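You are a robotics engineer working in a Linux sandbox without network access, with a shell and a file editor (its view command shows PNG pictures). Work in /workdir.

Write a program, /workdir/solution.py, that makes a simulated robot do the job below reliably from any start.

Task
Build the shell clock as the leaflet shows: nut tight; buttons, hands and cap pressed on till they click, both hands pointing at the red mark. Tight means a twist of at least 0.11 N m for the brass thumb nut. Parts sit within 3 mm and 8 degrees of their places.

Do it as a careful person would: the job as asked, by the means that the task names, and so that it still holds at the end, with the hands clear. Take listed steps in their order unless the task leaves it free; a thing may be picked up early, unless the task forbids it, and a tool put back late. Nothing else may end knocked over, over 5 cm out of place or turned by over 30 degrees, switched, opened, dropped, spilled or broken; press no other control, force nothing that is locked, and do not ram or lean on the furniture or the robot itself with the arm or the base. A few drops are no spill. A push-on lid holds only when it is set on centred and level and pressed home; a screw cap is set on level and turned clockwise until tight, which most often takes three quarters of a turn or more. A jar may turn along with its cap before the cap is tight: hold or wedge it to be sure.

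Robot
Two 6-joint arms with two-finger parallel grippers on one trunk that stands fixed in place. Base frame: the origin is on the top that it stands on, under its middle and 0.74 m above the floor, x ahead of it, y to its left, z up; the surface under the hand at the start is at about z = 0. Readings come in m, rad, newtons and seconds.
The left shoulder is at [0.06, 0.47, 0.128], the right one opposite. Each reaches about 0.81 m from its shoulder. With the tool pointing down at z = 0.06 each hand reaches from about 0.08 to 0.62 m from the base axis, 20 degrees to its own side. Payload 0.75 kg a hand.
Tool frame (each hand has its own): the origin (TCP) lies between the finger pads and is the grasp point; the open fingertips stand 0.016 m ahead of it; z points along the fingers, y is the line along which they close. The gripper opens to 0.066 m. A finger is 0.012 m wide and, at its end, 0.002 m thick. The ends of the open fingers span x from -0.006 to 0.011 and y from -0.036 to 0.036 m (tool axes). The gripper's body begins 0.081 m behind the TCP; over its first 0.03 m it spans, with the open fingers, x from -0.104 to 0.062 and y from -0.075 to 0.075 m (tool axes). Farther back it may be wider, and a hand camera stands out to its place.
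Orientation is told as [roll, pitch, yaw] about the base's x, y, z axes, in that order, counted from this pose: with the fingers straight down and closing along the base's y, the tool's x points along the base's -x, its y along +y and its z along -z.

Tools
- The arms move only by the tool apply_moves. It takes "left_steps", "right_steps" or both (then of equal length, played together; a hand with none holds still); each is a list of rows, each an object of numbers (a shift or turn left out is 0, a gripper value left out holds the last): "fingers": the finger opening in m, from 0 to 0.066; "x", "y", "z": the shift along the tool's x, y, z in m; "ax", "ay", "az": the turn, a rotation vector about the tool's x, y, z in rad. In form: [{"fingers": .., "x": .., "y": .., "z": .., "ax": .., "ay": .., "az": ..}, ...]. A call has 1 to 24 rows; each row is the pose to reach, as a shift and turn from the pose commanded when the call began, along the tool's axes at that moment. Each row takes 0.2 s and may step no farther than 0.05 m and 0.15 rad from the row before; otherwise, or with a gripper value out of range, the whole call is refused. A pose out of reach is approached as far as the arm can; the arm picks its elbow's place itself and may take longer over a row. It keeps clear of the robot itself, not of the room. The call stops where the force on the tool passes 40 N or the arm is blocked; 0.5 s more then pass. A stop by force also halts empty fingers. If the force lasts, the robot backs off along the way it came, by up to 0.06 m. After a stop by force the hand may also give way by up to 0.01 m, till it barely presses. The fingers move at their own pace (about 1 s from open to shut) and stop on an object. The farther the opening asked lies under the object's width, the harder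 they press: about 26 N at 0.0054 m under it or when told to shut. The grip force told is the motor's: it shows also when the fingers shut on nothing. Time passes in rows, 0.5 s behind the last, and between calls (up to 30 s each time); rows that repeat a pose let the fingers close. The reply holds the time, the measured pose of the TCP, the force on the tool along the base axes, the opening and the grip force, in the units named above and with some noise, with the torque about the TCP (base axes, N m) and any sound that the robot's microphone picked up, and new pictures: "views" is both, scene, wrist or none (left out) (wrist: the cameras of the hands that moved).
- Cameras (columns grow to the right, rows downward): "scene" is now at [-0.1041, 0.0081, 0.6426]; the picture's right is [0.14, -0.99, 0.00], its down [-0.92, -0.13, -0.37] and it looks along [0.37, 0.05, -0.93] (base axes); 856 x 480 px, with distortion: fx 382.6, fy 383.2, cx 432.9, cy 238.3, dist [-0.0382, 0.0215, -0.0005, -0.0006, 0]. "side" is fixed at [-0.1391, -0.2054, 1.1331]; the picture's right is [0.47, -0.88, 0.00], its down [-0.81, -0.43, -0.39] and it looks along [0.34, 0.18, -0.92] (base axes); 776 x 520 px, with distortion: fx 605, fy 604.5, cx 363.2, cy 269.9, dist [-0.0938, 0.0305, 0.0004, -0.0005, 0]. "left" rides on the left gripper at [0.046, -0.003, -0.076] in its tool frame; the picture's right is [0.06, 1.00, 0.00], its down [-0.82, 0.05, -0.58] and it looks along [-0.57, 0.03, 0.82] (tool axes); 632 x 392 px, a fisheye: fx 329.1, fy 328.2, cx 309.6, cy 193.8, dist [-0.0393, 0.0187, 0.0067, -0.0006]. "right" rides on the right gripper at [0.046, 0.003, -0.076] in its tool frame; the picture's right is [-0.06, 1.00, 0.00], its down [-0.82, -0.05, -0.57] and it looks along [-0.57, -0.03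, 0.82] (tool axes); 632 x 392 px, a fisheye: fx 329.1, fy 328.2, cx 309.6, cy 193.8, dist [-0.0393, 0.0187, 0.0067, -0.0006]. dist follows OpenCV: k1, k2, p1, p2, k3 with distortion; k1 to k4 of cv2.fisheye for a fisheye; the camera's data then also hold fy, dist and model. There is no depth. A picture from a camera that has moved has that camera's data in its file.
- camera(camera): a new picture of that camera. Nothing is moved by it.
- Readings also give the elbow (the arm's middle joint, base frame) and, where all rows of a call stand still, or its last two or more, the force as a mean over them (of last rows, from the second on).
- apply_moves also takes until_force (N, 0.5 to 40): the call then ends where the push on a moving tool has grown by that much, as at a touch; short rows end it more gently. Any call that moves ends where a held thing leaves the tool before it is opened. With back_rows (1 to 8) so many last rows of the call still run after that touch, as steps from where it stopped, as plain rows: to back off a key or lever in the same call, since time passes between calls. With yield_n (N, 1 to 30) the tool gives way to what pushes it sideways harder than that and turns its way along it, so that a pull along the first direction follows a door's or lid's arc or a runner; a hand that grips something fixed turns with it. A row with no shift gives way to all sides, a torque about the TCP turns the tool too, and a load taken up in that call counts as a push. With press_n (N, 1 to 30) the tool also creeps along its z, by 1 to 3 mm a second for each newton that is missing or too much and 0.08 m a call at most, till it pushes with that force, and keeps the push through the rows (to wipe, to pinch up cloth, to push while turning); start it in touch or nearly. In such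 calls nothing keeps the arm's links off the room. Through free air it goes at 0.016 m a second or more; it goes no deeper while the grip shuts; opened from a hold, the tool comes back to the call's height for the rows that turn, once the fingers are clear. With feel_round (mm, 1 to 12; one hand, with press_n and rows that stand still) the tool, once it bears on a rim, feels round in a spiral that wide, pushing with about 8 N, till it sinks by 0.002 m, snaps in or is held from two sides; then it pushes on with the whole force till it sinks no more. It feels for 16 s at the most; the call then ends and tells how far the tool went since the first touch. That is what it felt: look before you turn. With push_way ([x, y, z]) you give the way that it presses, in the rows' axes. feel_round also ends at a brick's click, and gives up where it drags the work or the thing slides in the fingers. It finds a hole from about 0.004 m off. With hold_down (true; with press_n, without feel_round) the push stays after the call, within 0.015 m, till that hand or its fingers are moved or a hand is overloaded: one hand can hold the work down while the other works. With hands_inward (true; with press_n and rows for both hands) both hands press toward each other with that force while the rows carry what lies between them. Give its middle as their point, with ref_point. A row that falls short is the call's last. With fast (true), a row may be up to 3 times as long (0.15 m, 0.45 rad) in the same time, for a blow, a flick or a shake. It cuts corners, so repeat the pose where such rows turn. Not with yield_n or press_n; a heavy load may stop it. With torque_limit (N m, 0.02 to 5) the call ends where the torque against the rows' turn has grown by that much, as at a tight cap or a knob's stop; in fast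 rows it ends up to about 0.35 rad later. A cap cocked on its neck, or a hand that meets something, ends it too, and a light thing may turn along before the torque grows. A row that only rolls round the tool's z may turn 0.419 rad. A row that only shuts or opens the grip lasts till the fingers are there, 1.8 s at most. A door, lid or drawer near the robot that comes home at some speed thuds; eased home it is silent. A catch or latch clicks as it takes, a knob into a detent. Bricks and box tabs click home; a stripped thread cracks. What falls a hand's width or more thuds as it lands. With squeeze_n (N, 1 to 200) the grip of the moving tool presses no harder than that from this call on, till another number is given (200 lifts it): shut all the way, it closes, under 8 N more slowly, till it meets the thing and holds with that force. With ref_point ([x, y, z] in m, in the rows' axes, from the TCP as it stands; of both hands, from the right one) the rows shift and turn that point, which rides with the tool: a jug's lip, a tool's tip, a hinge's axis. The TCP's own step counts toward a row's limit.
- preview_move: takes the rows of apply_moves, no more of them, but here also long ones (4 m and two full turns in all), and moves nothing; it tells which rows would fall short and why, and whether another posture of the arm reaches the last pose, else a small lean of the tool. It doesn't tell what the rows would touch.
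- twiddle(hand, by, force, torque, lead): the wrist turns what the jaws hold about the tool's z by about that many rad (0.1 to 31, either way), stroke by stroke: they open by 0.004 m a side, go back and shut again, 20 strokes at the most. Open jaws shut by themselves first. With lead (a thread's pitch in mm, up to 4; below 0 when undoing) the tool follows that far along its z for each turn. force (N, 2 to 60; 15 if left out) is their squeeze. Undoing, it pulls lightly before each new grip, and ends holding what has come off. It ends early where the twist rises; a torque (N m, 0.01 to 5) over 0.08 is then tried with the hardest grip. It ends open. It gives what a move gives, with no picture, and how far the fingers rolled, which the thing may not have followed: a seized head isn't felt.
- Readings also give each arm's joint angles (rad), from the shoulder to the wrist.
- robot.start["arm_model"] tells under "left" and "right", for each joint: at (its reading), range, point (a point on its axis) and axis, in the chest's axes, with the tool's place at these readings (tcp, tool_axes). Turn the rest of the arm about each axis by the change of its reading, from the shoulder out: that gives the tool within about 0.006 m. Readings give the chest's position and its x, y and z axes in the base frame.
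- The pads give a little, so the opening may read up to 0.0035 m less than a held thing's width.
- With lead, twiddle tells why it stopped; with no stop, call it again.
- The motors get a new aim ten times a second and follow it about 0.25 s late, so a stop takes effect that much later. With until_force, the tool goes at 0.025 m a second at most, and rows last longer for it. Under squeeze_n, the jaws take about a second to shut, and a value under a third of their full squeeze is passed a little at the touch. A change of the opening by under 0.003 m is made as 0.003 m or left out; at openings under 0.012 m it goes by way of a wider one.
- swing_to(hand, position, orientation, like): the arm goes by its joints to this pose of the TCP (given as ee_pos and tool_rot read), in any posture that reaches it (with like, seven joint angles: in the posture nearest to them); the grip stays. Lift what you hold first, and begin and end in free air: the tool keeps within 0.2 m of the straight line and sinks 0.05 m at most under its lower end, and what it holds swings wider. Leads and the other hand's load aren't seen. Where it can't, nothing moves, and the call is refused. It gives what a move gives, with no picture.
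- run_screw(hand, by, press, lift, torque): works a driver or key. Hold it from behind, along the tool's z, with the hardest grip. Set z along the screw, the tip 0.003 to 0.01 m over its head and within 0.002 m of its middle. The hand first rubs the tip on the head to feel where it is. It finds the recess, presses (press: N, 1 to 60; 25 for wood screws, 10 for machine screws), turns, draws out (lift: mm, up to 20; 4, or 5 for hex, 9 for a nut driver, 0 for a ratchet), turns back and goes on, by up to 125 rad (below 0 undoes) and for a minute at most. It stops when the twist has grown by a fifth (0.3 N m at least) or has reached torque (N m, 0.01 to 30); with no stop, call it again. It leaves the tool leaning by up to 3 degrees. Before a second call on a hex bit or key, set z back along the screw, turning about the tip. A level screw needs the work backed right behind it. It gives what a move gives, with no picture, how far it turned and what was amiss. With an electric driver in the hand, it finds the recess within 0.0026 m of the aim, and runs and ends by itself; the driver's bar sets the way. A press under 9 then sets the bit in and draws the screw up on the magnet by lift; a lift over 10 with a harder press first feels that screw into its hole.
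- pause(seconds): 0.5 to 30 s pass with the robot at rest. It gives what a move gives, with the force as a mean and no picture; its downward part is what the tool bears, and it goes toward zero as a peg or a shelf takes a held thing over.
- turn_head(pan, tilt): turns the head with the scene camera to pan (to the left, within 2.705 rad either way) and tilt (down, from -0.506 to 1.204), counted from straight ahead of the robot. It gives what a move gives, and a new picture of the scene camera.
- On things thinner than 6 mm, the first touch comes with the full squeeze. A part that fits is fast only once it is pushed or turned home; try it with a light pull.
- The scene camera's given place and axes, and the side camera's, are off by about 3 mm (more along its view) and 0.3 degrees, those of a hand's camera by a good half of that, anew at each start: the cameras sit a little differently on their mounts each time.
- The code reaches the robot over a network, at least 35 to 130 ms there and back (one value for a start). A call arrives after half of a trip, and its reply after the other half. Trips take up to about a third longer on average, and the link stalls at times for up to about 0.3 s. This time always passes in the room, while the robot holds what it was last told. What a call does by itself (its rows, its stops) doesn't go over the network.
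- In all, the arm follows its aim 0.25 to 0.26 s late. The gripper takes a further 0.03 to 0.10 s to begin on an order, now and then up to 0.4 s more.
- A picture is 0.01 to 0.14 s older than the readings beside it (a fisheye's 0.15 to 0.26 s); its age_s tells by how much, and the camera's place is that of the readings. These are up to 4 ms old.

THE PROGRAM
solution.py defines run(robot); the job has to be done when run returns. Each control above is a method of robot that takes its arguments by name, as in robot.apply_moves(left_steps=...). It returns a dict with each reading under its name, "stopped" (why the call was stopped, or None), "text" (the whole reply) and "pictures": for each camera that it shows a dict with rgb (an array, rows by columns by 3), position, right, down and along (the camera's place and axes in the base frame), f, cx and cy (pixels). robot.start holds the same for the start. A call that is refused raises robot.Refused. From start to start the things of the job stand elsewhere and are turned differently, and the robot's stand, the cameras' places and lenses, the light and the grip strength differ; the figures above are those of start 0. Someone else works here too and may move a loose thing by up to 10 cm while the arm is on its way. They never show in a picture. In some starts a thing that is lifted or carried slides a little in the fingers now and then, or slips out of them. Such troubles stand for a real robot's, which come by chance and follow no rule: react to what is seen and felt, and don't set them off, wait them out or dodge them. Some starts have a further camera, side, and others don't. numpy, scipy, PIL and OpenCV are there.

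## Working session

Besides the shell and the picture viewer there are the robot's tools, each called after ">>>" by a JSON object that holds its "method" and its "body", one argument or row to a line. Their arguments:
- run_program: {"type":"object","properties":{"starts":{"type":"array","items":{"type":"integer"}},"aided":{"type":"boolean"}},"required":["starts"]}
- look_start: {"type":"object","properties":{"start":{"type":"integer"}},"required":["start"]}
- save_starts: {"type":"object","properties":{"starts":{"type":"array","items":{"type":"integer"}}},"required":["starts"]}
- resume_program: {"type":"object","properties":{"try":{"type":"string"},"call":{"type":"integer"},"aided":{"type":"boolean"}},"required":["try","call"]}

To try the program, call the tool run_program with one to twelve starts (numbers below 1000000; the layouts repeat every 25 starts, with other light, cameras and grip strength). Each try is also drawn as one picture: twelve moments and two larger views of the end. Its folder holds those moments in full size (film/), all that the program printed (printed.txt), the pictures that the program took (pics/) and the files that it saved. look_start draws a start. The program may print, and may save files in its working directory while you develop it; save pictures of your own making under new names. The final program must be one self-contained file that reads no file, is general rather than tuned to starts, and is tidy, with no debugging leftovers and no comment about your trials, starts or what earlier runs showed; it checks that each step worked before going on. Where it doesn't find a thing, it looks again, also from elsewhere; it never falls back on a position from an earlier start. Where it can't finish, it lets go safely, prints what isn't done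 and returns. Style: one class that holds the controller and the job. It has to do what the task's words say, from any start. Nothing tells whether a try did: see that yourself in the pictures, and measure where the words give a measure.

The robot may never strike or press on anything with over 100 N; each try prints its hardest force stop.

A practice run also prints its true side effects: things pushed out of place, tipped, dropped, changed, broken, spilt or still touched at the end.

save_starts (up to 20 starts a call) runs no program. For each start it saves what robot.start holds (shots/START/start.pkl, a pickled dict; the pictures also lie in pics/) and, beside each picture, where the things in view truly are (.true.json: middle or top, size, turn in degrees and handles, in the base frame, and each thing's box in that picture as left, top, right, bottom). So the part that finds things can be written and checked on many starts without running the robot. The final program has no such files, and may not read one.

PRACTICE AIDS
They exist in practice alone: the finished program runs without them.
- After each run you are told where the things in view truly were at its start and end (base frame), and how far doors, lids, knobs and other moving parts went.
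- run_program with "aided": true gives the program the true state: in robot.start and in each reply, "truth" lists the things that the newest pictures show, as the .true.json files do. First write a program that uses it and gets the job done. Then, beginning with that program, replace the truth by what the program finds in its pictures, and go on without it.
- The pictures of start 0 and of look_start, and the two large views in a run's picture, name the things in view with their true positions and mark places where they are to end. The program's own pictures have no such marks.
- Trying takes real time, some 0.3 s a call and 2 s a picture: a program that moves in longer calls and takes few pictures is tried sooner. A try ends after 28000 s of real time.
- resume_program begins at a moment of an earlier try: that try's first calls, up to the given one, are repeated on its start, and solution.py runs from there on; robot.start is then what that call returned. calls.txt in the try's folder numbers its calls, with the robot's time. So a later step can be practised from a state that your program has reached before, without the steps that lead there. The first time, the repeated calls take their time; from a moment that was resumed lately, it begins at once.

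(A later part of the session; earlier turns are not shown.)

```bash
cd /workdir; cat src/d_top.py src/e_ctrl.py
```

```text
# ---------------------------------------------------------------- the table from above

MAP_STEP = 0.002
MAP_HEIGHT = MAT_TOP + 0.009


def top_view(view, height):
    """The picture redrawn as a map of the level plane at this height."""
    x, y = np.meshgrid(np.arange(-0.08, 0.62, MAP_STEP), np.arange(-0.66, 0.66, MAP_STEP), indexing='ij')
    pixels = project(view.lens, apply(inv(view.pose), np.dstack([x, y, 0 * x + height])))
    rgb, seen = sample(view.rgb, pixels), sample(view.clear, pixels) > 0.99
    return SimpleNamespace(x=x, y=y, rgb=np.float32(rgb), seen=seen, edges=edge_maps(gradients(rgb), 12, 4) * seen)


def ring_scores(plan, radius):
    """For each place on the map, the share of a circle around it that lies on an edge."""
    total = 0
    for k in range(24):
        shift = -radius / MAP_STEP * np.array([np.cos(k * np.pi / 12), np.sin(k * np.pi / 12)])
        total = total + cv2.warpAffine(plan.edges[k % 12], np.c_[np.eye(2), shift], plan.x.shape[::-1])
    return total / 24


def distances(plan, place):
    return np.hypot(plan.x - place[0], plan.y - place[1])


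def find_face(view):
    """The face's x, y and the heading of its red mark, which lies opposite the painted sea."""
    plan = top_view(view, FACE_TOP)
    scores = ring_scores(plan, FACE_RADIUS)
    best = scores.argmax()
    if scores.flat[best] < 0.7:
        return None
    x, y = plan.x.flat[best], plan.y.flat[best]
    away = distances(plan, (x, y))
    blue = (plan.rgb[..., 2] - plan.rgb[..., 0]) / (plan.rgb[..., 2] + 1)
    inside = (away < PEG_CIRCLE - 0.02) & (away > 0.03) & plan.seen
    sea = np.clip(blue - np.percentile(blue[inside], 40) - 0.06, 0, 0.15) * inside
    if sea.sum() < 5:
        return None
    return np.array([x, y, np.arctan2(np.sum(sea * (y - plan.y)), np.sum(sea * (x - plan.x)))])


def find_mat(view, face):
    """The mat's lowest and highest x and y: the grey-blue patch that the face stands on."""
    plan = top_view(view, MAT_TOP)
    away = distances(plan, face)
    rgb = cv2.GaussianBlur(plan.rgb, (0, 0), 0.7) + 1
    around = (away > FACE_RADIUS + 0.01) & (away < FACE_RADIUS + 0.05) & (rgb[..., 2] > 0.85 * rgb[..., 0])
    if not around.any():
        return None
    ratio = np.log(rgb / np.median(rgb[around], 0))
    alike = (np.ptp(ratio, axis=2) < 0.13) & (ratio.mean(2) < 0.3) & (ratio.mean(2) > -0.6)
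    patches = ndimage.label(ndimage.binary_opening(alike, np.ones((5, 5))))[0]
    shares = np.bincount(patches[around], minlength=2)[1:] / around.sum()
    mat = np.isin(patches, 1 + np.flatnonzero(shares > 0.1)) | (away < FACE_RADIUS)
    rows = plan.x[mat.sum(1) > 0.45 * mat.sum(1).max(), 0]
    columns = plan.y[0, mat.sum(0) > 0.25 * mat.sum(0).max()]
    border = 0.006
    return np.array([[rows[0] - border, columns[0] - border], [rows[-1] + border, columns[-1] + border]])


def colours_at(view, points):
    """The colours of points in the base frame, and which of them are seen."""
    pixels = project(view.lens, apply(inv(view.pose), points))
    return np.float32(sample(view.rgb, pixels)), sample(view.clear, pixels) > 0.99


def find_leaflet(view, mat):
    """The y of the middle of the leaflet: the palest stretch behind the mat."""
    ys = np.arange(-0.7, 0.7, 0.005)
    rows = np.array([[(mat[1, 0] + LEAFLET_GAP + LEAFLET_LEAN * z, y, z) for y in ys] for z in np.linspace(0.01, 0.08, 8)])
    colours, _ = colours_at(view, rows)
    paleness = ndimage.uniform_filter1d(colours.min(2).mean(0), int(LEAFLET_WIDTH / 0.005))
    return ys[np.argmax(paleness * (np.abs(ys - mat[:, 1].mean()) < 0.2))]


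def colour_misses(colours, kind, grey):
    """How far each colour is from a kind's, under whatever likely light suits it best."""
    gains = np.geomspace(0.5 if kind == 'nut' else 0.7, 1.5, 12)
    lit = lab_of(gains[None, :, None] * grey * KINDS[kind].colour)
    return norm(lab_of(colours.reshape(-1, 1, 3)) - lit, axis=2).min(1).reshape(colours.shape[:-1])


def look_of(view, kind, pose, grey):
    """How far the part at this pose is from its kind's colour, and the way that its blade points."""
    part = KINDS[kind]
    if part.blade:
        rays = np.array([circle_edge(0, 0, 0.002, radius, 120)[:, :3]
                         for radius in part.blade * np.linspace(0.35, 0.75, 8)])
        colours, seen = colours_at(view, apply(pose, rays))
        misses = np.where(seen, np.minimum(colour_misses(colours, kind, grey), 50), 35).mean(0)
        misses = ndimage.gaussian_filter1d(misses, 1.5, mode='wrap')
        return 0.7 * misses.min(), misses.argmin() * 2 * np.pi / 120
    radii = np.linspace(part.hole + 0.002 if part.hole else 0, (0.75 if part.hole else 0.5) * part.radius, 4)
    colours, seen = colours_at(view, apply(pose, np.vstack([circle_edge(0, 0, 0.8 * part.height, radius, 12)[:, :3]
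                                                           for radius in radii])))
    if not seen.any():
        return np.inf, 0.0
    return float(colour_misses(colours[seen].mean(0), kind, grey)), 0.0


def find_parts(view, wanted, allowed, grey, mistakes):
    """Match the wanted parts to the round things on the map, by their size, hole and colour.

    Mistakes are kinds and places that a closer look ruled out. Round things that match no
    part are listed too, with no kind.
    """
    plan = top_view(view, MAP_HEIGHT)
    rings = {radius: ring_scores(plan, radius) for radius in {part.radius for part in KINDS.values()}}
    free = allowed(plan.x, plan.y) & plan.seen
    light = plan.rgb.mean(2)
    holes = np.clip(5 * (1 - ndimage.minimum_filter(light, 3) / (cv2.blur(light, (9, 9)) + 1)), 0, 1)
    things, others = [], []
    for smallest, largest in ((0.02, 0.03), (0.01, 0.02), (0, 0.01)):
        kinds = [kind for kind in wanted if smallest < KINDS[kind].radius < largest]
        scores = np.max([ring for radius, ring in rings.items() if smallest < radius < largest], 0)
        peaks = np.argwhere((scores == ndimage.maximum_filter(scores, 9)) & (scores > 0.52) & free)
        spots = [SimpleNamespace(place=np.array([plan.x[i, j], plan.y[i, j]]), cell=(i, j)) for i, j in peaks]
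        costs = np.full((len(kinds), len(spots) + len(kinds)), 4.0)
        headings = np.zeros(costs.shape)
        for row, kind in enumerate(kinds):
            part = KINDS[kind]
            for column, spot in enumerate(spots):
                pose = level(*spot.place, MAP_HEIGHT - 0.6 * part.height)
                miss, headings[row, column] = look_of(view, kind, pose, grey)
                costs[row, column] = (miss / 10 + 4 * (1 - rings[part.radius][spot.cell])
                                      + (not part.blade) * abs(holes[spot.cell] - (part.hole > 0))
                                      + sum(other == kind and norm(place - spot.place) < 0.012
                                            for other, place in mistakes))
        for row, column in zip(*linear_sum_assignment(costs)):
            if column < len(spots):
                radius = KINDS[kinds[row]].radius
                things.append(SimpleNamespace(kind=kinds[row], place=spots[column].place, radius=radius,
                                              heading=headings[row, column], doubt=costs[row, column]))
                free &= distances(plan, spots[column].place) > radius + 0.004
        others += [(spot, 0.8 * largest) for spot in spots if scores[spot.cell] > 0.75]
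    return things + [SimpleNamespace(kind=None, place=spot.place, radius=radius, heading=0.0, doubt=np.inf)
                     for spot, radius in others if free[spot.cell]]


# ---------------------------------------------------------------- room for the gripper

def gripper_points(opening):
    """Points on the outside of the fingers, the gripper's body and its camera, in the tool's frame."""
    sections = ((16, -1.3, 8.7, 2.5), (11, -2, 10, 4), (6, -3, 11, 5.6), (0, -4, 12, 7.5), (-8, -6, 14, 10),
                (-20, -8, 17, 14), (-36, -11, 21, 19), (-37, -15, 25, 45))
    fingers = [(x, side * (500 * opening + y), z) for z, back, front, thickness in sections
               for x in (back, front) for y in (0, thickness) for side in (-1, 1)]
    body = [(x, y, -81) for x in (-104, -60, -20, 20, 62) for y in (-75, -37, 0, 37, 75)]
    return np.array(fingers + body + [(62, 0, -68)]) / 1000


def cylinders_of(kind, pose):
    """Upright cylinders (x, y, radius, top) that cover a part."""
    part = KINDS[kind or 'cockle']
    top = apply(pose, (0, 0, part.height))[2] + part.radius * np.sin(slant_of(pose))
    blade = [(*apply(pose, (along, 0, 0.004)), 0.005) for along in np.arange(0.01, part.blade, 0.008)]
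    return [(*apply(pose, (0, 0, part.wall / 2))[:2], part.radius, top)] + [(x, y, r, z) for x, y, z, r in blade]


def wide_for(kind):
    return min(2 * (KINDS[kind].radius + FINGER_ROOM), FULL_OPENING)


def likeliest_hole(misses):
    """Where to try next, from the place that was seen, after touches at these offsets found no hole."""
    steps = np.arange(-14, 15) * 0.00025
    places = np.dstack(np.meshgrid(steps, steps))
    chance = (1 + (norm(places, axis=2) / 0.001) ** 2) ** -2
    for miss in misses:
        chance *= 1 - 0.85 * np.exp(-(norm(places - miss, axis=2) / 0.0006) ** 2)
    return places.reshape(-1, 2)[ndimage.gaussian_filter(chance, 2, mode='constant').argmax()]


def cheapest(options):
    return min((option for option in options if option is not None), key=lambda option: option.cost, default=None)


def beyond(box, points):
    """How far points lie outside a box of lowest and highest x and y; negative inside it."""
    return np.maximum(box[0] - points[..., :2], points[..., :2] - box[1]).max(-1)


class ClockBuilder:
    """Drives the robot through the leaflet's steps."""

    def __init__(self, robot):
        self.robot = robot
        self.readings = dict(robot.start)
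        self.arms = [self.describe_arm('left', 0), self.describe_arm('right', 6)]
        # The filter's state: six joint offsets for each arm, then the face's x, y and heading.
        self.state = np.zeros(15)
        self.spread = spread_of([0.02] * 12, [1.0] * 3)
        self.head_shift = np.zeros(3)
        self.mat = None
        self.leaflet = None
        self.home = None
        self.face_sighted = False
        self.things = []
        self.mistakes = []
        self.failures = []
        self.done = []
        self.sounds = ''

    def describe_arm(self, name, first_offset):
        model, chest = self.readings['arm_model'][name], np.array(self.readings['chest position'])
        points, axes = np.array(model['point'])[JOINTS] + chest, np.array(model['axis'])[JOINTS]
        tool = frame_of_axes(model['tcp'] + chest, model['tool_axes'])
        return SimpleNamespace(
            name=name, points=points, axes=axes / norm(axes, axis=1, keepdims=True), tool=tool,
            angles=np.array(model['at'])[JOINTS], limits=np.array(model['range'])[JOINTS].T,
            shoulder=points[1], hand_length=norm(tool[:3, 3] - points[4]),
            length=norm(points[2] - points[1]) + norm(points[4] - points[2]),
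            offsets=slice(first_offset, first_offset + 6), aim=None, lag=np.zeros(6), seen_from=None,
            mount=inv(self.read_pose(name)) @ camera_frame(self.readings['pictures'][name]),
            calibrated=False, studied=False, held=None, parked=False, anchored=False)

    # ------------------------------------------------------------ readings

    def call(self, control, **arguments):
        reply = getattr(self.robot, control)(**arguments)
        self.readings.update(reply)
        self.sounds += ''.join(line for line in reply['text'].splitlines() if line.startswith('heard'))
        return reply

    def read_pose(self, name):
        return tool_frame(self.readings[name + '_ee_pos'], self.readings[name + '_tool_rot'])

    def read_angles(self, arm):
        rough = np.array(self.readings[arm.name + '_joint angles'])[JOINTS]
        exact = inverse(arm, self.read_pose(arm.name), rough)
        return rough if exact is None else exact

    def true_angles(self, arm):
        return self.read_angles(arm) + self.state[arm.offsets]

    def tool(self, arm):
        """Where the tool truly is, as far as the filter knows."""
        return forward(arm, self.true_angles(arm))[0]

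    def opening(self, arm):
        return self.readings[arm.name + '_opening']

    def face(self):
        return level(*self.state[12:14], FACE_TOP, self.state[14])

    # ------------------------------------------------------------ motion

    def aim_for(self, arm, angles, force=0.0):
        """The joint command that brings the arm to these true angles, pushing down with a force."""
        lift = forward(arm, angles)[1][2]
        return angles - self.state[arm.offsets] + arm.lag + lift * (SAG - force / STIFFNESS)

    def move(self, arm, aims, fingers=None, **options):
        """Run through joint commands, a row or more for each; False if the robot stopped on the way."""
        arm.parked = False
        path = [(arm.aim, forward(arm, arm.aim)[0])]
        for aim in aims:
            start, count = path[-1], 1
            while True:
                leg = [(step, forward(arm, step)[0]) for step in np.linspace(start[0], aim, count + 1)]
                steps = np.array([twist(inv(a[1]) @ b[1]) for a, b in zip(leg, leg[1:])])
                excess = max(norm(steps[:, :3], axis=1).max() / 0.045, norm(steps[:, 3:], axis=1).max() / 0.14)
                if excess <= 1:
                    break
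                count = max(count + 1, int(count * excess))
            path += leg[1:]
        for first in range(0, len(path) - 1, 20):
            rows = [dict(zip(('x', 'y', 'z', 'ax', 'ay', 'az'), map(float, twist(inv(path[first][1]) @ pose))))
                    for _, pose in path[first + 1:first + 21]]
            if fingers is not None:
                rows[0]['fingers'] = float(np.clip(fingers, 0, FULL_OPENING))
            reply = self.call('apply_moves', **{arm.name + '_steps': rows}, **options)
            if 'out of reach' in reply['text']:
                self.anchor(arm)
                return False
            if reply['stopped'] or 'press_n' in options:
                arm.aim, arm.anchored = self.read_angles(arm), False
                return not reply['stopped']
            arm.aim = path[first + len(rows)][0]
        return True

    def anchor(self, arm):
        """Command the pose that the arm has, so that the command is known again."""
        readings = self.readings
        pose = dict(position=list(readings[arm.name + '_ee_pos']), orientation=list(readings[arm.name + '_tool_rot']))
        arm.aim, arm.anchored = self.read_angles(arm), True
        self.call('swing_to', hand=arm.name, like=list(readings[arm.name + '_joint angles']), **pose)

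    def solve(self, arm, pose, slack=0.003):
        """The true joint angles for a pose, or None if it is out of reach."""
        angles = inverse(arm, pose)
        if angles is None:
            return None
        read = angles - self.state[arm.offsets]
        stretch = arm.length * np.cos(max(read[2] - 0.03 - ELBOW_OFFSET, 0) / 2)
        within = np.all(read > arm.limits[0] + 0.06) and np.all(read < arm.limits[1] - 0.06)
        return angles if within and stretch < arm.length - slack else None

    def overhead(self, arm, angles):
        """A posture at cruising height over this one, drawn in as far as reach and the leaflet demand."""
        pose = forward(arm, angles)[0]
        pose = raised(pose, max(0, CRUISE - pose[2, 3]))
        inward = np.r_[arm.shoulder[:2] - pose[:2, 3], 0]
        for distance in np.arange(0, 0.2, 0.01):
            drawn = frame(inward / norm(inward) * distance) @ pose
            if self.stretch(arm, drawn) < arm.length - 0.006 and self.leaflet_gap(drawn, self.opening(arm)) > 0.01:
                found = inverse(arm, drawn, angles)
                if found is not None:
                    return found
        return angles

    def travel(self, arm, pose, fingers=None):
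        """Go up, across at cruising height and down to a pose."""
        start, goal = self.true_angles(arm), self.solve(arm, pose)
        if goal is None:
            return False
        way = [goal]
        if norm(twist(inv(self.tool(arm)) @ pose) * (1, 1, 1, 0.1, 0.1, 0.1)) > 0.03:
            first, last = self.overhead(arm, start), self.overhead(arm, goal)
            count = 2 + int(np.abs(last - first)[:3].max() / 0.35)
            way = [self.overhead(arm, angles) for angles in np.linspace(first, last, count)] + way
        return self.move(arm, [self.aim_for(arm, angles) for angles in way + [goal]], fingers)

    def park(self, arm):
        if not arm.parked:
            self.travel(arm, frame(np.array(PARK) * (1, np.sign(arm.shoulder[1]), 1)) @ DOWN)
            if not arm.anchored:
                self.anchor(arm)
            arm.parked = True

    def line(self, arm, pose, heights, force=0.0):
        """Joint commands for a pose raised by each of the heights."""
        angles, aims = self.true_angles(arm), []
        for height in heights:
            found = inverse(arm, raised(pose, height), angles)
            angles = angles if found is None else found
            aims.append(self.aim_for(arm, angles, force))
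        return aims

    def rise(self, arm, height):
        return self.move(arm, self.line(arm, self.tool(arm), height * np.array([0.15, 0.5, 1, 1, 1])))

    def descend(self, arm, pose, run_up=RUN_UP):
        """Come straight down to a pose.

        A fading shake at the top frees the joints from their friction, so that each descent
        ends like the last one and its miss can be learnt.
        """
        descent = self.line(arm, pose, run_up * np.array([1, 0.75, 0.5, 0.3, 0.15, 0.05, 0, 0]))
        shake = [descent[0] + SHAKE * size * (-1) ** i for i, size in enumerate(np.linspace(2, 0.7, 6))]
        return self.move(arm, descent[:1] + shake + descent)

    def learn_lag(self, arm, pose, share):
        """Take a share of the tool's miss of a pose into the next commands."""
        angles = self.true_angles(arm)
        goal = inverse(arm, pose, angles)
        if goal is not None:
            arm.lag = np.clip(arm.lag + share * (goal - angles), -0.03, 0.03)

    def miss_of(self, arm, pose):
        return apply(self.tool(arm), PAD) - apply(pose, PAD)

    def align(self, arm, pose, tolerance, tries=5):
        """Come down to a pose in free air, again and again till the fingertips' miss is small."""
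        for attempt in range(tries):
            if inverse(arm, pose, self.true_angles(arm)) is None or not self.descend(arm, pose):
                return np.full(3, np.inf)
            miss = self.miss_of(arm, pose)
            if norm(miss[:2]) < tolerance * (1 + attempt / 5) and abs(miss[2]) < 0.001 + 2 * tolerance:
                break
            self.learn_lag(arm, pose, 1 / (1.2 + attempt / 2))
        return miss

    def push_of(self, arm):
        return self.readings[arm.name + '_contact_force'][2]

    def sink(self, arm, pose, floor, force=TOUCH):
        """Lower the tool in small steps till it is only so high over a pose; False if it bears on something first."""
        height = (forward(arm, arm.aim)[0] - forward(arm, self.line(arm, pose, [0])[0])[0])[2, 3]
        while self.miss_of(arm, pose)[2] > floor:
            if self.push_of(arm) > force or height < floor - 0.012:
                return False
            stride = np.clip((self.miss_of(arm, pose)[2] - floor) / 2, 0.0015, 0.003)
            height -= stride
            if not self.move(arm, self.line(arm, pose, [height + stride / 2, height])):
                return False
        return True

    def grip(self, arm, opening, **options):
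        return self.move(arm, [arm.aim], opening, **options)

    # ------------------------------------------------------------ seeing

    def view_of(self, arm):
        """A new picture of a hand's camera."""
        picture = self.call('camera', camera=arm.name)['pictures'][arm.name]
        if not arm.calibrated:
            self.calibrate_mount(arm, picture)
        return make_view(picture, self.tool(arm) @ arm.mount, finger_mask(picture, arm.mount, self.opening(arm)))

    def calibrate_mount(self, arm, picture):
        """Find from the fingers' outline where the camera sits on the hand."""
        view = make_view(picture, None, np.ones(picture['rgb'].shape[:2], np.float32))
        outline = finger_outline(self.opening(arm))
        found = fit(view, lambda eye: outline, inv(arm.mount), spread_of([0.002] * 3, [0.0005] * 3))
        if found.score > 0.75:
            arm.mount, arm.calibrated = inv(found.pose), True

    def grey_in(self, view):
        """The mat's colour in a view, or None if too little of it shows."""
        x, y = np.meshgrid(*[np.arange(low + 0.02, high - 0.02, 0.01) for low, high in self.mat.T])
        bare = np.hypot(x - self.state[12], y - self.state[13]) > FACE_RADIUS + 0.03
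        colours, seen = colours_at(view, np.c_[x[bare], y[bare], np.full(bare.sum(), MAT_TOP)])
        return np.median(colours[seen], 0) if seen.sum() > 30 else None

    def reset_face(self, face):
        self.state[12:] = face
        self.spread[12:, :] = self.spread[:, 12:] = 0
        self.spread[12:, 12:] = spread_of(0.005, 0.005, 0.05)

    def disturb_face(self, shift):
        self.spread[12:, 12:] += spread_of(shift, shift, 8 * shift)

    def survey(self):
        """Look at the whole table from the head, with both arms out of the way."""
        for arm in self.arms:
            self.park(arm)
        picture = self.call('camera', camera='scene')['pictures']['scene']
        view = make_view(picture, frame(self.head_shift) @ camera_frame(picture),
                         np.ones(picture['rgb'].shape[:2], np.float32))
        face = find_face(view)
        if face is None:
            return False
        if self.mat is None:
            self.mat = find_mat(view, face)
            if self.mat is None:
                return False
            self.leaflet, self.home = find_leaflet(view, self.mat), face[:2]
        error = self.state[12:14] - face[:2]
        if norm(error) > 0.018 or abs(wrap(face[2] - self.state[14])) > 0.2:
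            self.reset_face(face)
        elif self.face_sighted:
            for position in (self.head_shift[:2], view.pose[:2, 3], self.mat, self.home):
                position += 0.7 * error
        self.face_sighted = False
        self.things = self.parts_in(view, self.grey_in(view))
        return True

    def parts_in(self, view, grey):
        eye, foot = view.pose[:3, 3], self.mat[1, 0] + LEAFLET_GAP

        def allowed(x, y):
            crossing = eye[1] + (y - eye[1]) * (foot - eye[0]) / np.maximum(x - eye[0], 0.01)
            free = (x < foot - 0.005) | (np.abs(crossing - self.leaflet) > LEAFLET_WIDTH / 2)
            free &= np.hypot(x - self.state[12], y - self.state[13]) > FACE_RADIUS + 0.002
            for arm in self.arms:
                free &= np.hypot(x - arm.shoulder[0], y - arm.shoulder[1]) > 0.1
            return free & (np.hypot(x, y) > 0.05) & (x > -0.03)

        wanted = [kind for kind, hour in STEPS if (kind, hour) not in self.done]
        things = find_parts(view, wanted, allowed, grey, self.mistakes)
        for thing in things:
            part = KINDS[thing.kind or 'cockle']
            foot = self.support(thing.place) + part.stand
            place = eye[:2] + (thing.place - eye[:2]) * (eye[2] - foot - 0.6 * part.height) / (eye[2] - MAP_HEIGHT)
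            thing.pose, thing.lean = level(*place, foot, thing.heading), 0.0
        return things

    def expect(self, arm, target):
        """A target's pose in a hand camera's frame, and how a step in it follows from the filter's state."""
        read = self.read_angles(arm)

        def seen(state):
            return inv(forward(arm, read + state[arm.offsets])[0] @ arm.mount) @ target(state)

        if arm.seen_from is not None:
            drift = 0.0003 + 0.004 * min(norm((read - arm.seen_from) * (1, 1, 1, 1, 1, 0.3)), 1)
            self.spread[arm.offsets, arm.offsets] += drift ** 2 * np.eye(6)
        arm.seen_from = read
        expected = seen(self.state)
        slopes = np.array([twist(inv(expected) @ seen(self.state + 1e-5 * unit)) / 1e-5 for unit in np.eye(15)]).T
        return expected, slopes

    def sight_face(self, arm, view):
        """Fit the face in a hand's picture and update the filter with it."""
        expected, slopes = self.expect(arm, lambda state: level(*state[12:14], FACE_TOP, state[14]))
        noise = spread_of([0.0002] * 3, [0.001] * 3)
        for shift in (0.0005, 0.008):
            self.disturb_face(shift)
            spread = slopes @ self.spread @ slopes.T + noise
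            found = fit(view, lambda eye: face_outline(self.done, eye), expected, spread)
            if found.score > 0.6:
                gain = self.spread @ slopes.T @ inv(spread)
                self.state += gain @ found.step
                self.spread -= gain @ (spread - found.spread) @ gain.T
                self.spread = (self.spread + self.spread.T) / 2
                view.pose, self.face_sighted = self.tool(arm) @ arm.mount, True
                return True
        return False
```

```bash
cd /workdir; cat src/f_plan.py src/g_job.py
```

```text
    def sight_thing(self, view, thing, shift):
        """Fit a loose part in a hand's picture, within about so much of where it is thought to be.

        A leaning part is given a level pose about its middle, whose x lies along the lean.
        """
        part, place = KINDS[thing.kind], thing.pose[:2, 3]
        at_edge = abs(beyond(self.mat, place)) < max(part.radius, part.blade) + 0.008
        crowded = any(norm(other.pose[:2, 3] - place) < other.radius + part.radius
                      for other in self.things if other is not thing)
        floors = {0.0, MAT_TOP} if at_edge else {self.support(place), self.support(place) + part.stand}
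        pose = fit_loose(view, thing.kind, thing.pose, floors, at_edge or crowded, shift)
        if pose is None or not self.looks_right(view, thing.kind, pose):
            return False
        thing.lean = slant_of(pose) * (slant_of(pose) > 0.14)
        way = pose[:3, 0] if part.blade else pose[:3, 2] if thing.lean else thing.pose[:3, 0]
        middle = frame((0, 0, part.wall / 2))
        thing.pose = level(*(pose @ middle)[:3, 3], heading_of(way)) @ inv(middle)
        return True

    def looks_right(self, view, kind, pose):
        """Whether a button's shell has the colour of its kind rather than another's."""
        grey = self.grey_in(view)
        if kind not in BUTTONS or grey is None:
            return True
        misses = {other: look_of(view, other, pose, grey)[0] for other in BUTTONS}
        return misses[kind] < min(misses.values()) + 5

    def sight_held(self, arm, view):
        """Fit the held part in its hand's picture; False if it is gone."""
        held = arm.held
        if not self.holds(arm):
            return False
        axes = np.kron(np.eye(2), held.gripped[:3, :3].T)
        for slip in (1, 4):
            spread = spread_of(0.0012 * slip, 0.001, 0.0012 * slip, 0.01, 0.015 * slip ** 2, 0.01)
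            spread = axes @ spread @ axes.T + spread_of([0] * 5, 0.04 * slip)
            found = fit(view, partial(part_outline, held.kind), inv(arm.mount) @ held.gripped, spread)
            if found.score > 0.6:
                held.pose = arm.mount @ found.pose
                held.gripped = held.gripped if slip == 1 else held.pose
                return True
        return False

    def sight_both(self, arm):
        """Find the held part and the face in one picture."""
        view = self.view_of(arm)
        if not self.sight_held(arm, view):
            return False
        part, pose = KINDS[arm.held.kind], inv(arm.mount) @ arm.held.pose
        rims = [circle_edge(0, 0, z, part.radius, 24)[:, :3] for z in (0, part.wall)]
        view = without(view, apply(pose, np.vstack(rims + [[0, 0, part.height]])))
        if part.blade:
            view = without(view, apply(pose, [(x, y, 0) for x in (0, part.blade) for y in (-0.005, 0.005)]))
        return self.sight_face(arm, view)

    def look_at(self, arm, place, turn=0.0):
        """A hand camera's view of a place from well above."""
        way = place[:2] - arm.shoulder[:2]
        place = arm.shoulder[:2] + way * min(1, 0.5 / norm(way))
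        pose = level(*place, 0.16, heading_of(way) + turn) @ DOWN
        return self.view_of(arm) if self.travel(arm, pose, FULL_OPENING) else None

    def study_face(self, arm):
        """Learn an arm's joint offsets from two views of the face."""
        views = (self.look_at(arm, self.state[12:14], turn) for turn in (-0.5, 0.5))
        arm.studied = all(view is not None and self.sight_face(arm, view) for view in views)

    # ------------------------------------------------------------ planning

    def support(self, place):
        """The height of what a thing at this place rests on."""
        if norm(place[:2] - self.state[12:14]) < FACE_RADIUS:
            return FACE_TOP
        return MAT_TOP if beyond(self.mat, place) < 0 else 0.0

    def seat(self, step):
        """The pose in which a step's part is to end."""
        kind, hour = step
        return self.face() @ level(*(peg_place(hour) if hour else (0, 0)), KINDS[kind].seat)

    def obstacles(self, but=None):
        """Everything that stands on the table or on the face's pegs, as upright cylinders."""
        cylinders = [MAST]
        for arm in self.arms:
            cylinders += [(*arm.shoulder[:2], 0.1, 0.02), (*arm.shoulder[:2], 0.06, 0.2)]
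        for kind, hour in self.done:
            if hour:
                cylinders += cylinders_of(kind, self.seat((kind, hour)))
        for thing in self.things:
            if thing is not getattr(but, 'source', but):
                cylinders += cylinders_of(thing.kind, thing.pose)
        return np.array(cylinders)

    def stretch(self, arm, pose):
        return norm(apply(pose, (0, 0, -arm.hand_length)) - arm.shoulder)

    def leaflet_gap(self, pose, opening):
        if self.leaflet is None:
            return np.inf
        x, y, z = apply(pose, gripper_points(opening)).T
        ahead = (self.mat[1, 0] + LEAFLET_GAP + LEAFLET_LEAN * z - x) / np.hypot(1, LEAFLET_LEAN)
        return np.max([ahead, np.abs(y - self.leaflet) - LEAFLET_WIDTH / 2, z - 0.29], 0).min()

    def clearance(self, pose, opening, cylinders):
        """How far the gripper stays from everything, where just over a floor counts as far."""
        points = apply(pose, gripper_points(opening))
        gaps = norm(points[:, None, :2] - cylinders[:, :2], axis=2) - cylinders[:, 2]
        gaps = [np.maximum(gaps, 3 * (points[:, None, 2] - cylinders[:, 3])).min()]
        for aside, top in ((-np.inf, 0), (beyond(self.mat, points), MAT_TOP),
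                           (norm(points[:, :2] - self.state[12:14], axis=1) - FACE_RADIUS, FACE_TOP)):
            gaps.append(np.maximum(aside, 0.012 + 3 * (points[:, 2] - top)).min())
        return min(*gaps, self.leaflet_gap(pose, opening) - 0.005)

    def stance(self, arm, pose, hold, turn, cylinders, opening, rise):
        """The tool's pose for a hold on a part that is turned so about its axis, with its cost, or None."""
        tool = pose @ frame(turn=(0, 0, np.radians(turn))) @ hold
        stretch = self.stretch(arm, raised(tool, rise))
        if stretch > arm.length - 0.014:
            return None
        gap = self.clearance(tool, opening, cylinders)
        angles = self.solve(arm, tool) if gap > -0.003 else None
        if angles is None or abs(angles[5]) > 2.9:
            return None
        cost = (300 * max(0, 0.008 - gap) + 0.1 * abs(angles[5]) + abs(angles[3])
                + 20 * max(0, stretch - arm.length + 0.03)
                + sum(norm(failed[:3, 3] - tool[:3, 3]) < 0.015 and norm(failed[:3, :3] - tool[:3, :3]) < 0.6
                      for failed in self.failures))
        return SimpleNamespace(cost=cost, tool=tool, turn=turn)

    def carry(self, arm, thing, start, goal, rise, tilts):
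        """The cheapest way for an arm to bring a thing from one pose to another, or None."""
        part, cylinders, best = KINDS[thing.kind], self.obstacles(but=thing), None
        turns = NARROW_TURNS if part.blade or thing.lean else ALL_TURNS
        tips = part.tips if start[2, 3] > self.support(start[:2, 3]) + 0.004 else max(part.tips, 0.0005)
        for tilt in tilts:
            if best is not None and best.cost < 3 * tilt:
                break
            hold = grasp(thing.kind, tilt, tips)
            takes = [self.stance(arm, start, hold, turn, cylinders, wide_for(thing.kind), LOOK) for turn in turns]
            if not any(takes):
                continue
            puts = [self.stance(arm, goal, hold, turn, cylinders, wide_for(thing.kind), rise) for turn in turns]
            for take, put in zip(takes, puts) if part.blade else [(cheapest(takes), cheapest(puts))]:
                if take and put:
                    cost = take.cost + put.cost + 3 * tilt + (turns is NARROW_TURNS) * abs(np.sin(np.radians(take.turn)))
                    best = cheapest([best, SimpleNamespace(cost=cost, arm=arm, thing=thing, tool=take.tool,
                                                           hold=inv(start) @ take.tool, spot=None)])
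        return best

    def free_spots(self, thing):
        """Level poses at which a thing could be left for the other hand, the likeliest first."""
        part, cylinders = KINDS[thing.kind], self.obstacles(but=thing)
        cylinders = np.vstack([cylinders, (*self.state[12:14], FACE_RADIUS + 0.005, FACE_TOP), (0, 0, 0.09, 0)])
        spots = []
        for x, y, heading in product(np.arange(0.04, self.mat[1, 0] - 0.04, 0.02), np.arange(-0.3, 0.31, 0.02),
                                     np.arange(8) * np.pi / 4 if part.blade else [0]):
            pose = level(x, y, self.support(np.array([x, y])), heading)
            body = np.array(cylinders_of(thing.kind, pose))
            gaps = norm(body[:, None, :2] - cylinders[:, :2], axis=2) - body[:, None, 2] - cylinders[:, 2]
            edge = beyond(self.mat, body) * np.sign(beyond(self.mat, body[0])) - body[:, 2]
            if gaps.min() > 0.015 and edge.min() > 0.012:
                spots.append(pose)
        return sorted(spots, key=lambda pose: max(norm(pose[:2, 3] - arm.shoulder[:2]) for arm in self.arms) - 5 * pose[2, 3])

    def plan(self, step, things, arms):
        """Which of the things to take next, with which of the arms and how; spot tells where it is left on the way."""
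        goal, entry = self.seat(step), self.entry(step) + 0.01
        for tilts in (EASY_TILTS, np.r_[EASY_TILTS, HARD_TILTS]):
            last_tilts = [0] if step[0] == 'nut' else tilts
            routes = [self.carry(arm, thing, thing.pose, goal, entry, last_tilts)
                      for arm in arms for thing in things if not thing.lean]
            for thing in things if not any(route and route.cost < 4 for route in routes) else []:
                flat = SimpleNamespace(kind=thing.kind, lean=0.0, source=thing)
                for spot in self.free_spots(thing)[:36:4]:
                    last = cheapest(self.carry(arm, flat, spot, goal, entry, last_tilts) for arm in self.arms)
                    first = last and cheapest(self.carry(arm, thing, thing.pose, spot, 0.02, tilts) for arm in arms)
                    if first:
                        first.spot, first.cost = spot, first.cost + last.cost + 2
                        routes.append(first)
            if any(routes):
                return min(filter(None, routes), key=lambda route: route.cost + route.thing.doubt)
        return None

    # ------------------------------------------------------------ handling

    def inspect(self, route):
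        """Look at a thing from just above; False if it is not what or where it was thought to be."""
        arm, thing = route.arm, route.thing
        if self.travel(arm, raised(route.tool, LOOK), wide_for(thing.kind)):
            self.align(arm, raised(route.tool, LOOK), 0.004)
            if self.sight_thing(self.view_of(arm), thing, 0.004):
                return True
        self.mistakes.append((thing.kind, thing.place))
        return False

    def pick(self, route):
        """Look once more at a thing from close by, grip it and lift it."""
        arm, thing = route.arm, route.thing
        if not self.travel(arm, raised(route.tool, 0.03)):
            return False
        self.align(arm, raised(route.tool, 0.009), 0.0015)
        before = thing.pose
        if not self.sight_thing(self.view_of(arm), thing, 0.0015):
            return False
        if not KINDS[thing.kind].blade:
            thing.pose[:3, :3] = before[:3, :3]
        goal = thing.pose @ route.hold
        self.align(arm, raised(goal, 0.003), 0.001, 3)
        self.sink(arm, goal, 0.0005)
        if norm(self.miss_of(arm, goal)) > 0.004:
            return False
        gripped = inv(self.tool(arm)) @ thing.pose
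        gripped[1, 3] = 0
        self.grip(arm, 0)
        arm.held = SimpleNamespace(kind=thing.kind, gripped=gripped, pose=gripped)
        if not self.holds(arm):
            self.let_go(arm, LOOK)
            return False
        self.rise(arm, 0.03)
        self.things = [other for other in self.things if other is not thing]
        return self.holds(arm)

    def holds(self, arm):
        return abs(self.opening(arm) - 2 * KINDS[arm.held.kind].radius + 0.0015) < 0.0045

    def stance_for_held(self, arm, goal, rise):
        held, cylinders = arm.held, self.obstacles()
        return cheapest(self.stance(arm, goal, inv(held.pose), turn, cylinders, wide_for(held.kind), rise)
                        for turn in ([0] if KINDS[held.kind].blade else ALL_TURNS))

    def let_go(self, arm, height):
        """Open the fingers a little and lift them clear."""
        self.grip(arm, self.opening(arm) + 0.009)
        arm.held = None
        self.rise(arm, height)

    def set_down(self, arm, spot):
        """Leave the held part at a free spot."""
        stance = self.stance_for_held(arm, spot, 0.02)
        if stance is None or not self.travel(arm, raised(stance.tool, 0.02)):
            return False
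        self.align(arm, raised(stance.tool, 0.006), 0.002)
        self.sink(arm, stance.tool, 0)
        self.let_go(arm, 0.03)
        return True

    def goal_for(self, arm, step, turn):
        """The tool's pose at which the held part, turned so about its axis, is on its seat."""
        return self.seat(step) @ frame(turn=(0, 0, np.radians(turn))) @ inv(arm.held.pose)

    def insert(self, arm, step, turn):
        """Feel for the peg with light touches; the tool's pose at the seat once the hole has taken it, or None."""
        kind, hour = step
        ledge = KINDS[kind].ledge - KINDS[kind].seat
        run_up = max(RUN_UP, self.entry(step) + 0.005 - ledge)
        self.align(arm, raised(self.goal_for(arm, step, turn), self.entry(step) + 0.005), 0.0007)
        misses = []
        while len(misses) < 12 and self.sight_both(arm):
            goal = self.goal_for(arm, step, turn)
            aim = frame((*likeliest_hole(misses), 0)) @ goal
            if not self.descend(arm, raised(aim, ledge - 0.0005), run_up):
                return None
            short = self.miss_of(arm, aim)[2] - ledge + 0.0005
            if self.sink(arm, aim, ledge - 0.0028):
                return aim
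            miss = self.miss_of(arm, goal)
            misses.append(miss[:2])
            self.learn_lag(arm, raised(aim, miss[2] - short), 0.6)
            self.rise(arm, run_up)
        return None

    def clicked(self):
        return self.sounds.rfind('snap') > self.sounds.rfind('pop')

    def push_home(self, arm, goal, forces):
        """Push down harder and harder till the part clicks, then ease off."""
        for force in forces:
            if self.clicked() or not self.move(arm, self.line(arm, goal, [0] * 3, force)):
                break
        self.move(arm, self.line(arm, goal, [0] * 2, 5))

    def press_top(self, arm, step, tool):
        """Press on a part from above with the fingertips, the tool leaning as in the given pose."""
        part = KINDS[step[0]]
        self.grip(arm, 2 * part.hole + 0.002 if part.hole else 0)
        goal = frame(apply(self.seat(step), (0, 0, part.height)) - apply(tool, PAD)) @ tool
        self.align(arm, raised(goal, 0.012), 0.001)
        self.sink(arm, goal, -0.003)
        self.push_home(arm, goal, (12, 20, 27, 33))
        self.rise(arm, LOOK)

    def sits(self, arm, step):
        """Whether a hand's picture shows the step's part on its seat."""
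        view = self.view_of(arm)
        part, seen = KINDS[step[0]], self.sight_face(arm, view)
        found = fit(view, partial(part_outline, step[0]), inv(view.pose) @ self.seat(step),
                    spread_of(0.001, 0.001, 0.003, 0.02, 0.02, 0.05))
        return seen and found.score > 0.6 and norm(found.step[:3]) < 0.003 and abs(found.step[5]) < 0.12

    def entry(self, step):
        """How high over its seat a part has to be to clear its peg or the spindle."""
        kind, hour = step
        return PEG_HEIGHT if hour else SPINDLE_HEIGHT - KINDS[kind].seat

    def mount(self, arm, step):
        """Put the held part on its peg or on the spindle."""
        rise = self.entry(step) + 0.005 + RUN_UP
        stance = self.stance_for_held(arm, self.seat(step), self.entry(step) + 0.01)
        if stance is None:
            return False
        over = self.overhead(arm, self.solve(arm, raised(stance.tool, self.entry(step) + 0.01)))
        if not self.travel(arm, forward(arm, over)[0]) or not self.sight_both(arm):
            return False
        self.sounds = ''
        goal = self.insert(arm, step, stance.turn)
        return goal is not None and self.finish(arm, step, goal)

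    def finish(self, arm, step, goal):
        """Bring a part that is on its peg home, let it go and look at it."""
        kind = step[0]
        self.sink(arm, goal, 0.002 if KINDS[kind].stand else 0.0007, TOUCH + 3)
        if kind == 'nut':
            return self.tighten(arm, goal)
        loose = KINDS[kind].stand > 0
        if not loose:
            self.push_home(arm, goal, (8, 13, 18))
        self.let_go(arm, max(LOOK, self.entry(step) + 0.015))
        self.disturb_face(0.002)
        sits = self.sits(arm, step)
        if not loose and not self.clicked():
            self.press_top(arm, step, goal)
        return loose or self.clicked()

    def tighten(self, arm, goal):
        return False

    # ------------------------------------------------------------ the job

    def face_spots(self):
        """Places on the mat where the face would cover nothing: near its first place if it has left that."""
        here = self.state[12:14]
        cylinders = np.array([MAST] + [body for thing in self.things for body in cylinders_of(thing.kind, thing.pose)])
        places = self.home + 0.01 * np.array(list(product(range(-15, 16), repeat=2)))
        gaps = (norm(places[:, None] - cylinders[:, :2], axis=2) - cylinders[:, 2]).min(1) - FACE_RADIUS
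        moves = norm(places - here, axis=1)
        costs = norm(places - self.home, axis=1) if norm(here - self.home) > 0.03 else -moves
        costs += 5 * np.maximum(0, 0.02 - gaps)
        good = (gaps > 0) & (moves > 0.025) & (beyond(self.mat, places) < -0.1)
        return places[good][costs[good].argsort()]

    def shift_face(self):
        """Lift the face by its spindle to another place, for what it may hide or keep out of reach."""
        stack = max([0.019] + [KINDS[kind].seat + KINDS[kind].height for kind, hour in self.done if not hour])
        cylinders = self.obstacles()
        for place, tilt in product(self.face_spots()[:40:5], EASY_TILTS):
            shift, hold = np.r_[place - self.state[12:14], 0], grasp('cap', tilt, 0.0015)
            start = raised(self.face(), stack)
            for arm in self.arms:
                stance = cheapest(self.stance(arm, start, hold, turn, cylinders, 0.024, 0.04) for turn in ALL_TURNS
                                  if self.stance(arm, frame(shift) @ start, hold, turn, cylinders[:5], 0.024, 0.04))
                if stance is not None:
                    return self.carry_face(arm, inv(self.face()) @ stance.tool, shift)
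        return False

    def carry_face(self, arm, hold, shift):
        if not (self.travel(arm, raised(self.face() @ hold, 0.04), 0.024) and self.sight_face(arm, self.view_of(arm))):
            return False
        start = self.face() @ hold
        self.align(arm, raised(start, 0.01), 0.0015)
        self.sink(arm, start, 0.001)
        self.grip(arm, 0)
        if self.opening(arm) < 0.001:
            self.let_go(arm, 0.05)
            return False
        self.rise(arm, 0.028)
        shares = np.linspace(0, 1, 3 + int(norm(shift) / 0.01))
        self.move(arm, [self.line(arm, frame(shift * share) @ start, [0.028])[0] for share in shares])
        self.sink(arm, frame(shift) @ start, -0.001)
        self.grip(arm, 0.024)
        self.rise(arm, 0.05)
        self.state[12:14] += shift[:2]
        self.disturb_face(0.005)
        return self.sight_face(arm, self.view_of(arm))

    def put_away(self, arm):
        """Leave the held part somewhere free, or open the fingers if it has gone from them."""
        if self.holds(arm):
            self.rise(arm, 0.05)
            any(self.set_down(arm, spot) for spot in self.free_spots(arm.held)[:60])
        if arm.held:
            self.let_go(arm, LOOK)

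    def try_step(self, step):
        """One go at a step; True once its part is on."""
        if not self.survey():
            return False
        for arm in self.arms:
            if not arm.studied:
                self.study_face(arm)
                if not self.survey():
                    return False
        things = [thing for thing in self.things if thing.kind == step[0] and not self.covered(thing)]
        route = self.plan(step, things, self.arms)
        if route is None:
            self.shift_face()
            return False
        if not self.inspect(route):
            return False
        route = self.plan(step, [route.thing], [route.arm]) or route
        arm = route.arm
        if not self.pick(route):
            self.failures.append(route.tool)
        elif route.spot is not None:
            self.set_down(arm, route.spot)
        elif self.mount(arm, step):
            return True
        else:
            self.failures.append(self.tool(arm))
        if arm.held:
            self.put_away(arm)
        return False

    def covered(self, thing):
        return any(np.hypot(x - self.state[12], y - self.state[13]) < FACE_RADIUS + radius and top < FACE_TOP
                   for x, y, radius, top in cylinders_of(thing.kind, thing.pose))

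    def build(self):
        for arm in self.arms:
            self.anchor(arm)
        self.call('turn_head', pan=0.0, tilt=1.15)
        for step in STEPS:
            if not any(self.try_step(step) for _ in range(8)):
                break
            self.done.append(step)
        for arm in self.arms:
            self.park(arm)
        for kind, hour in STEPS[len(self.done):]:
            print('Not done:', kind, f'at {hour}' if hour else '')


def run(robot):
    ClockBuilder(robot).build()
```

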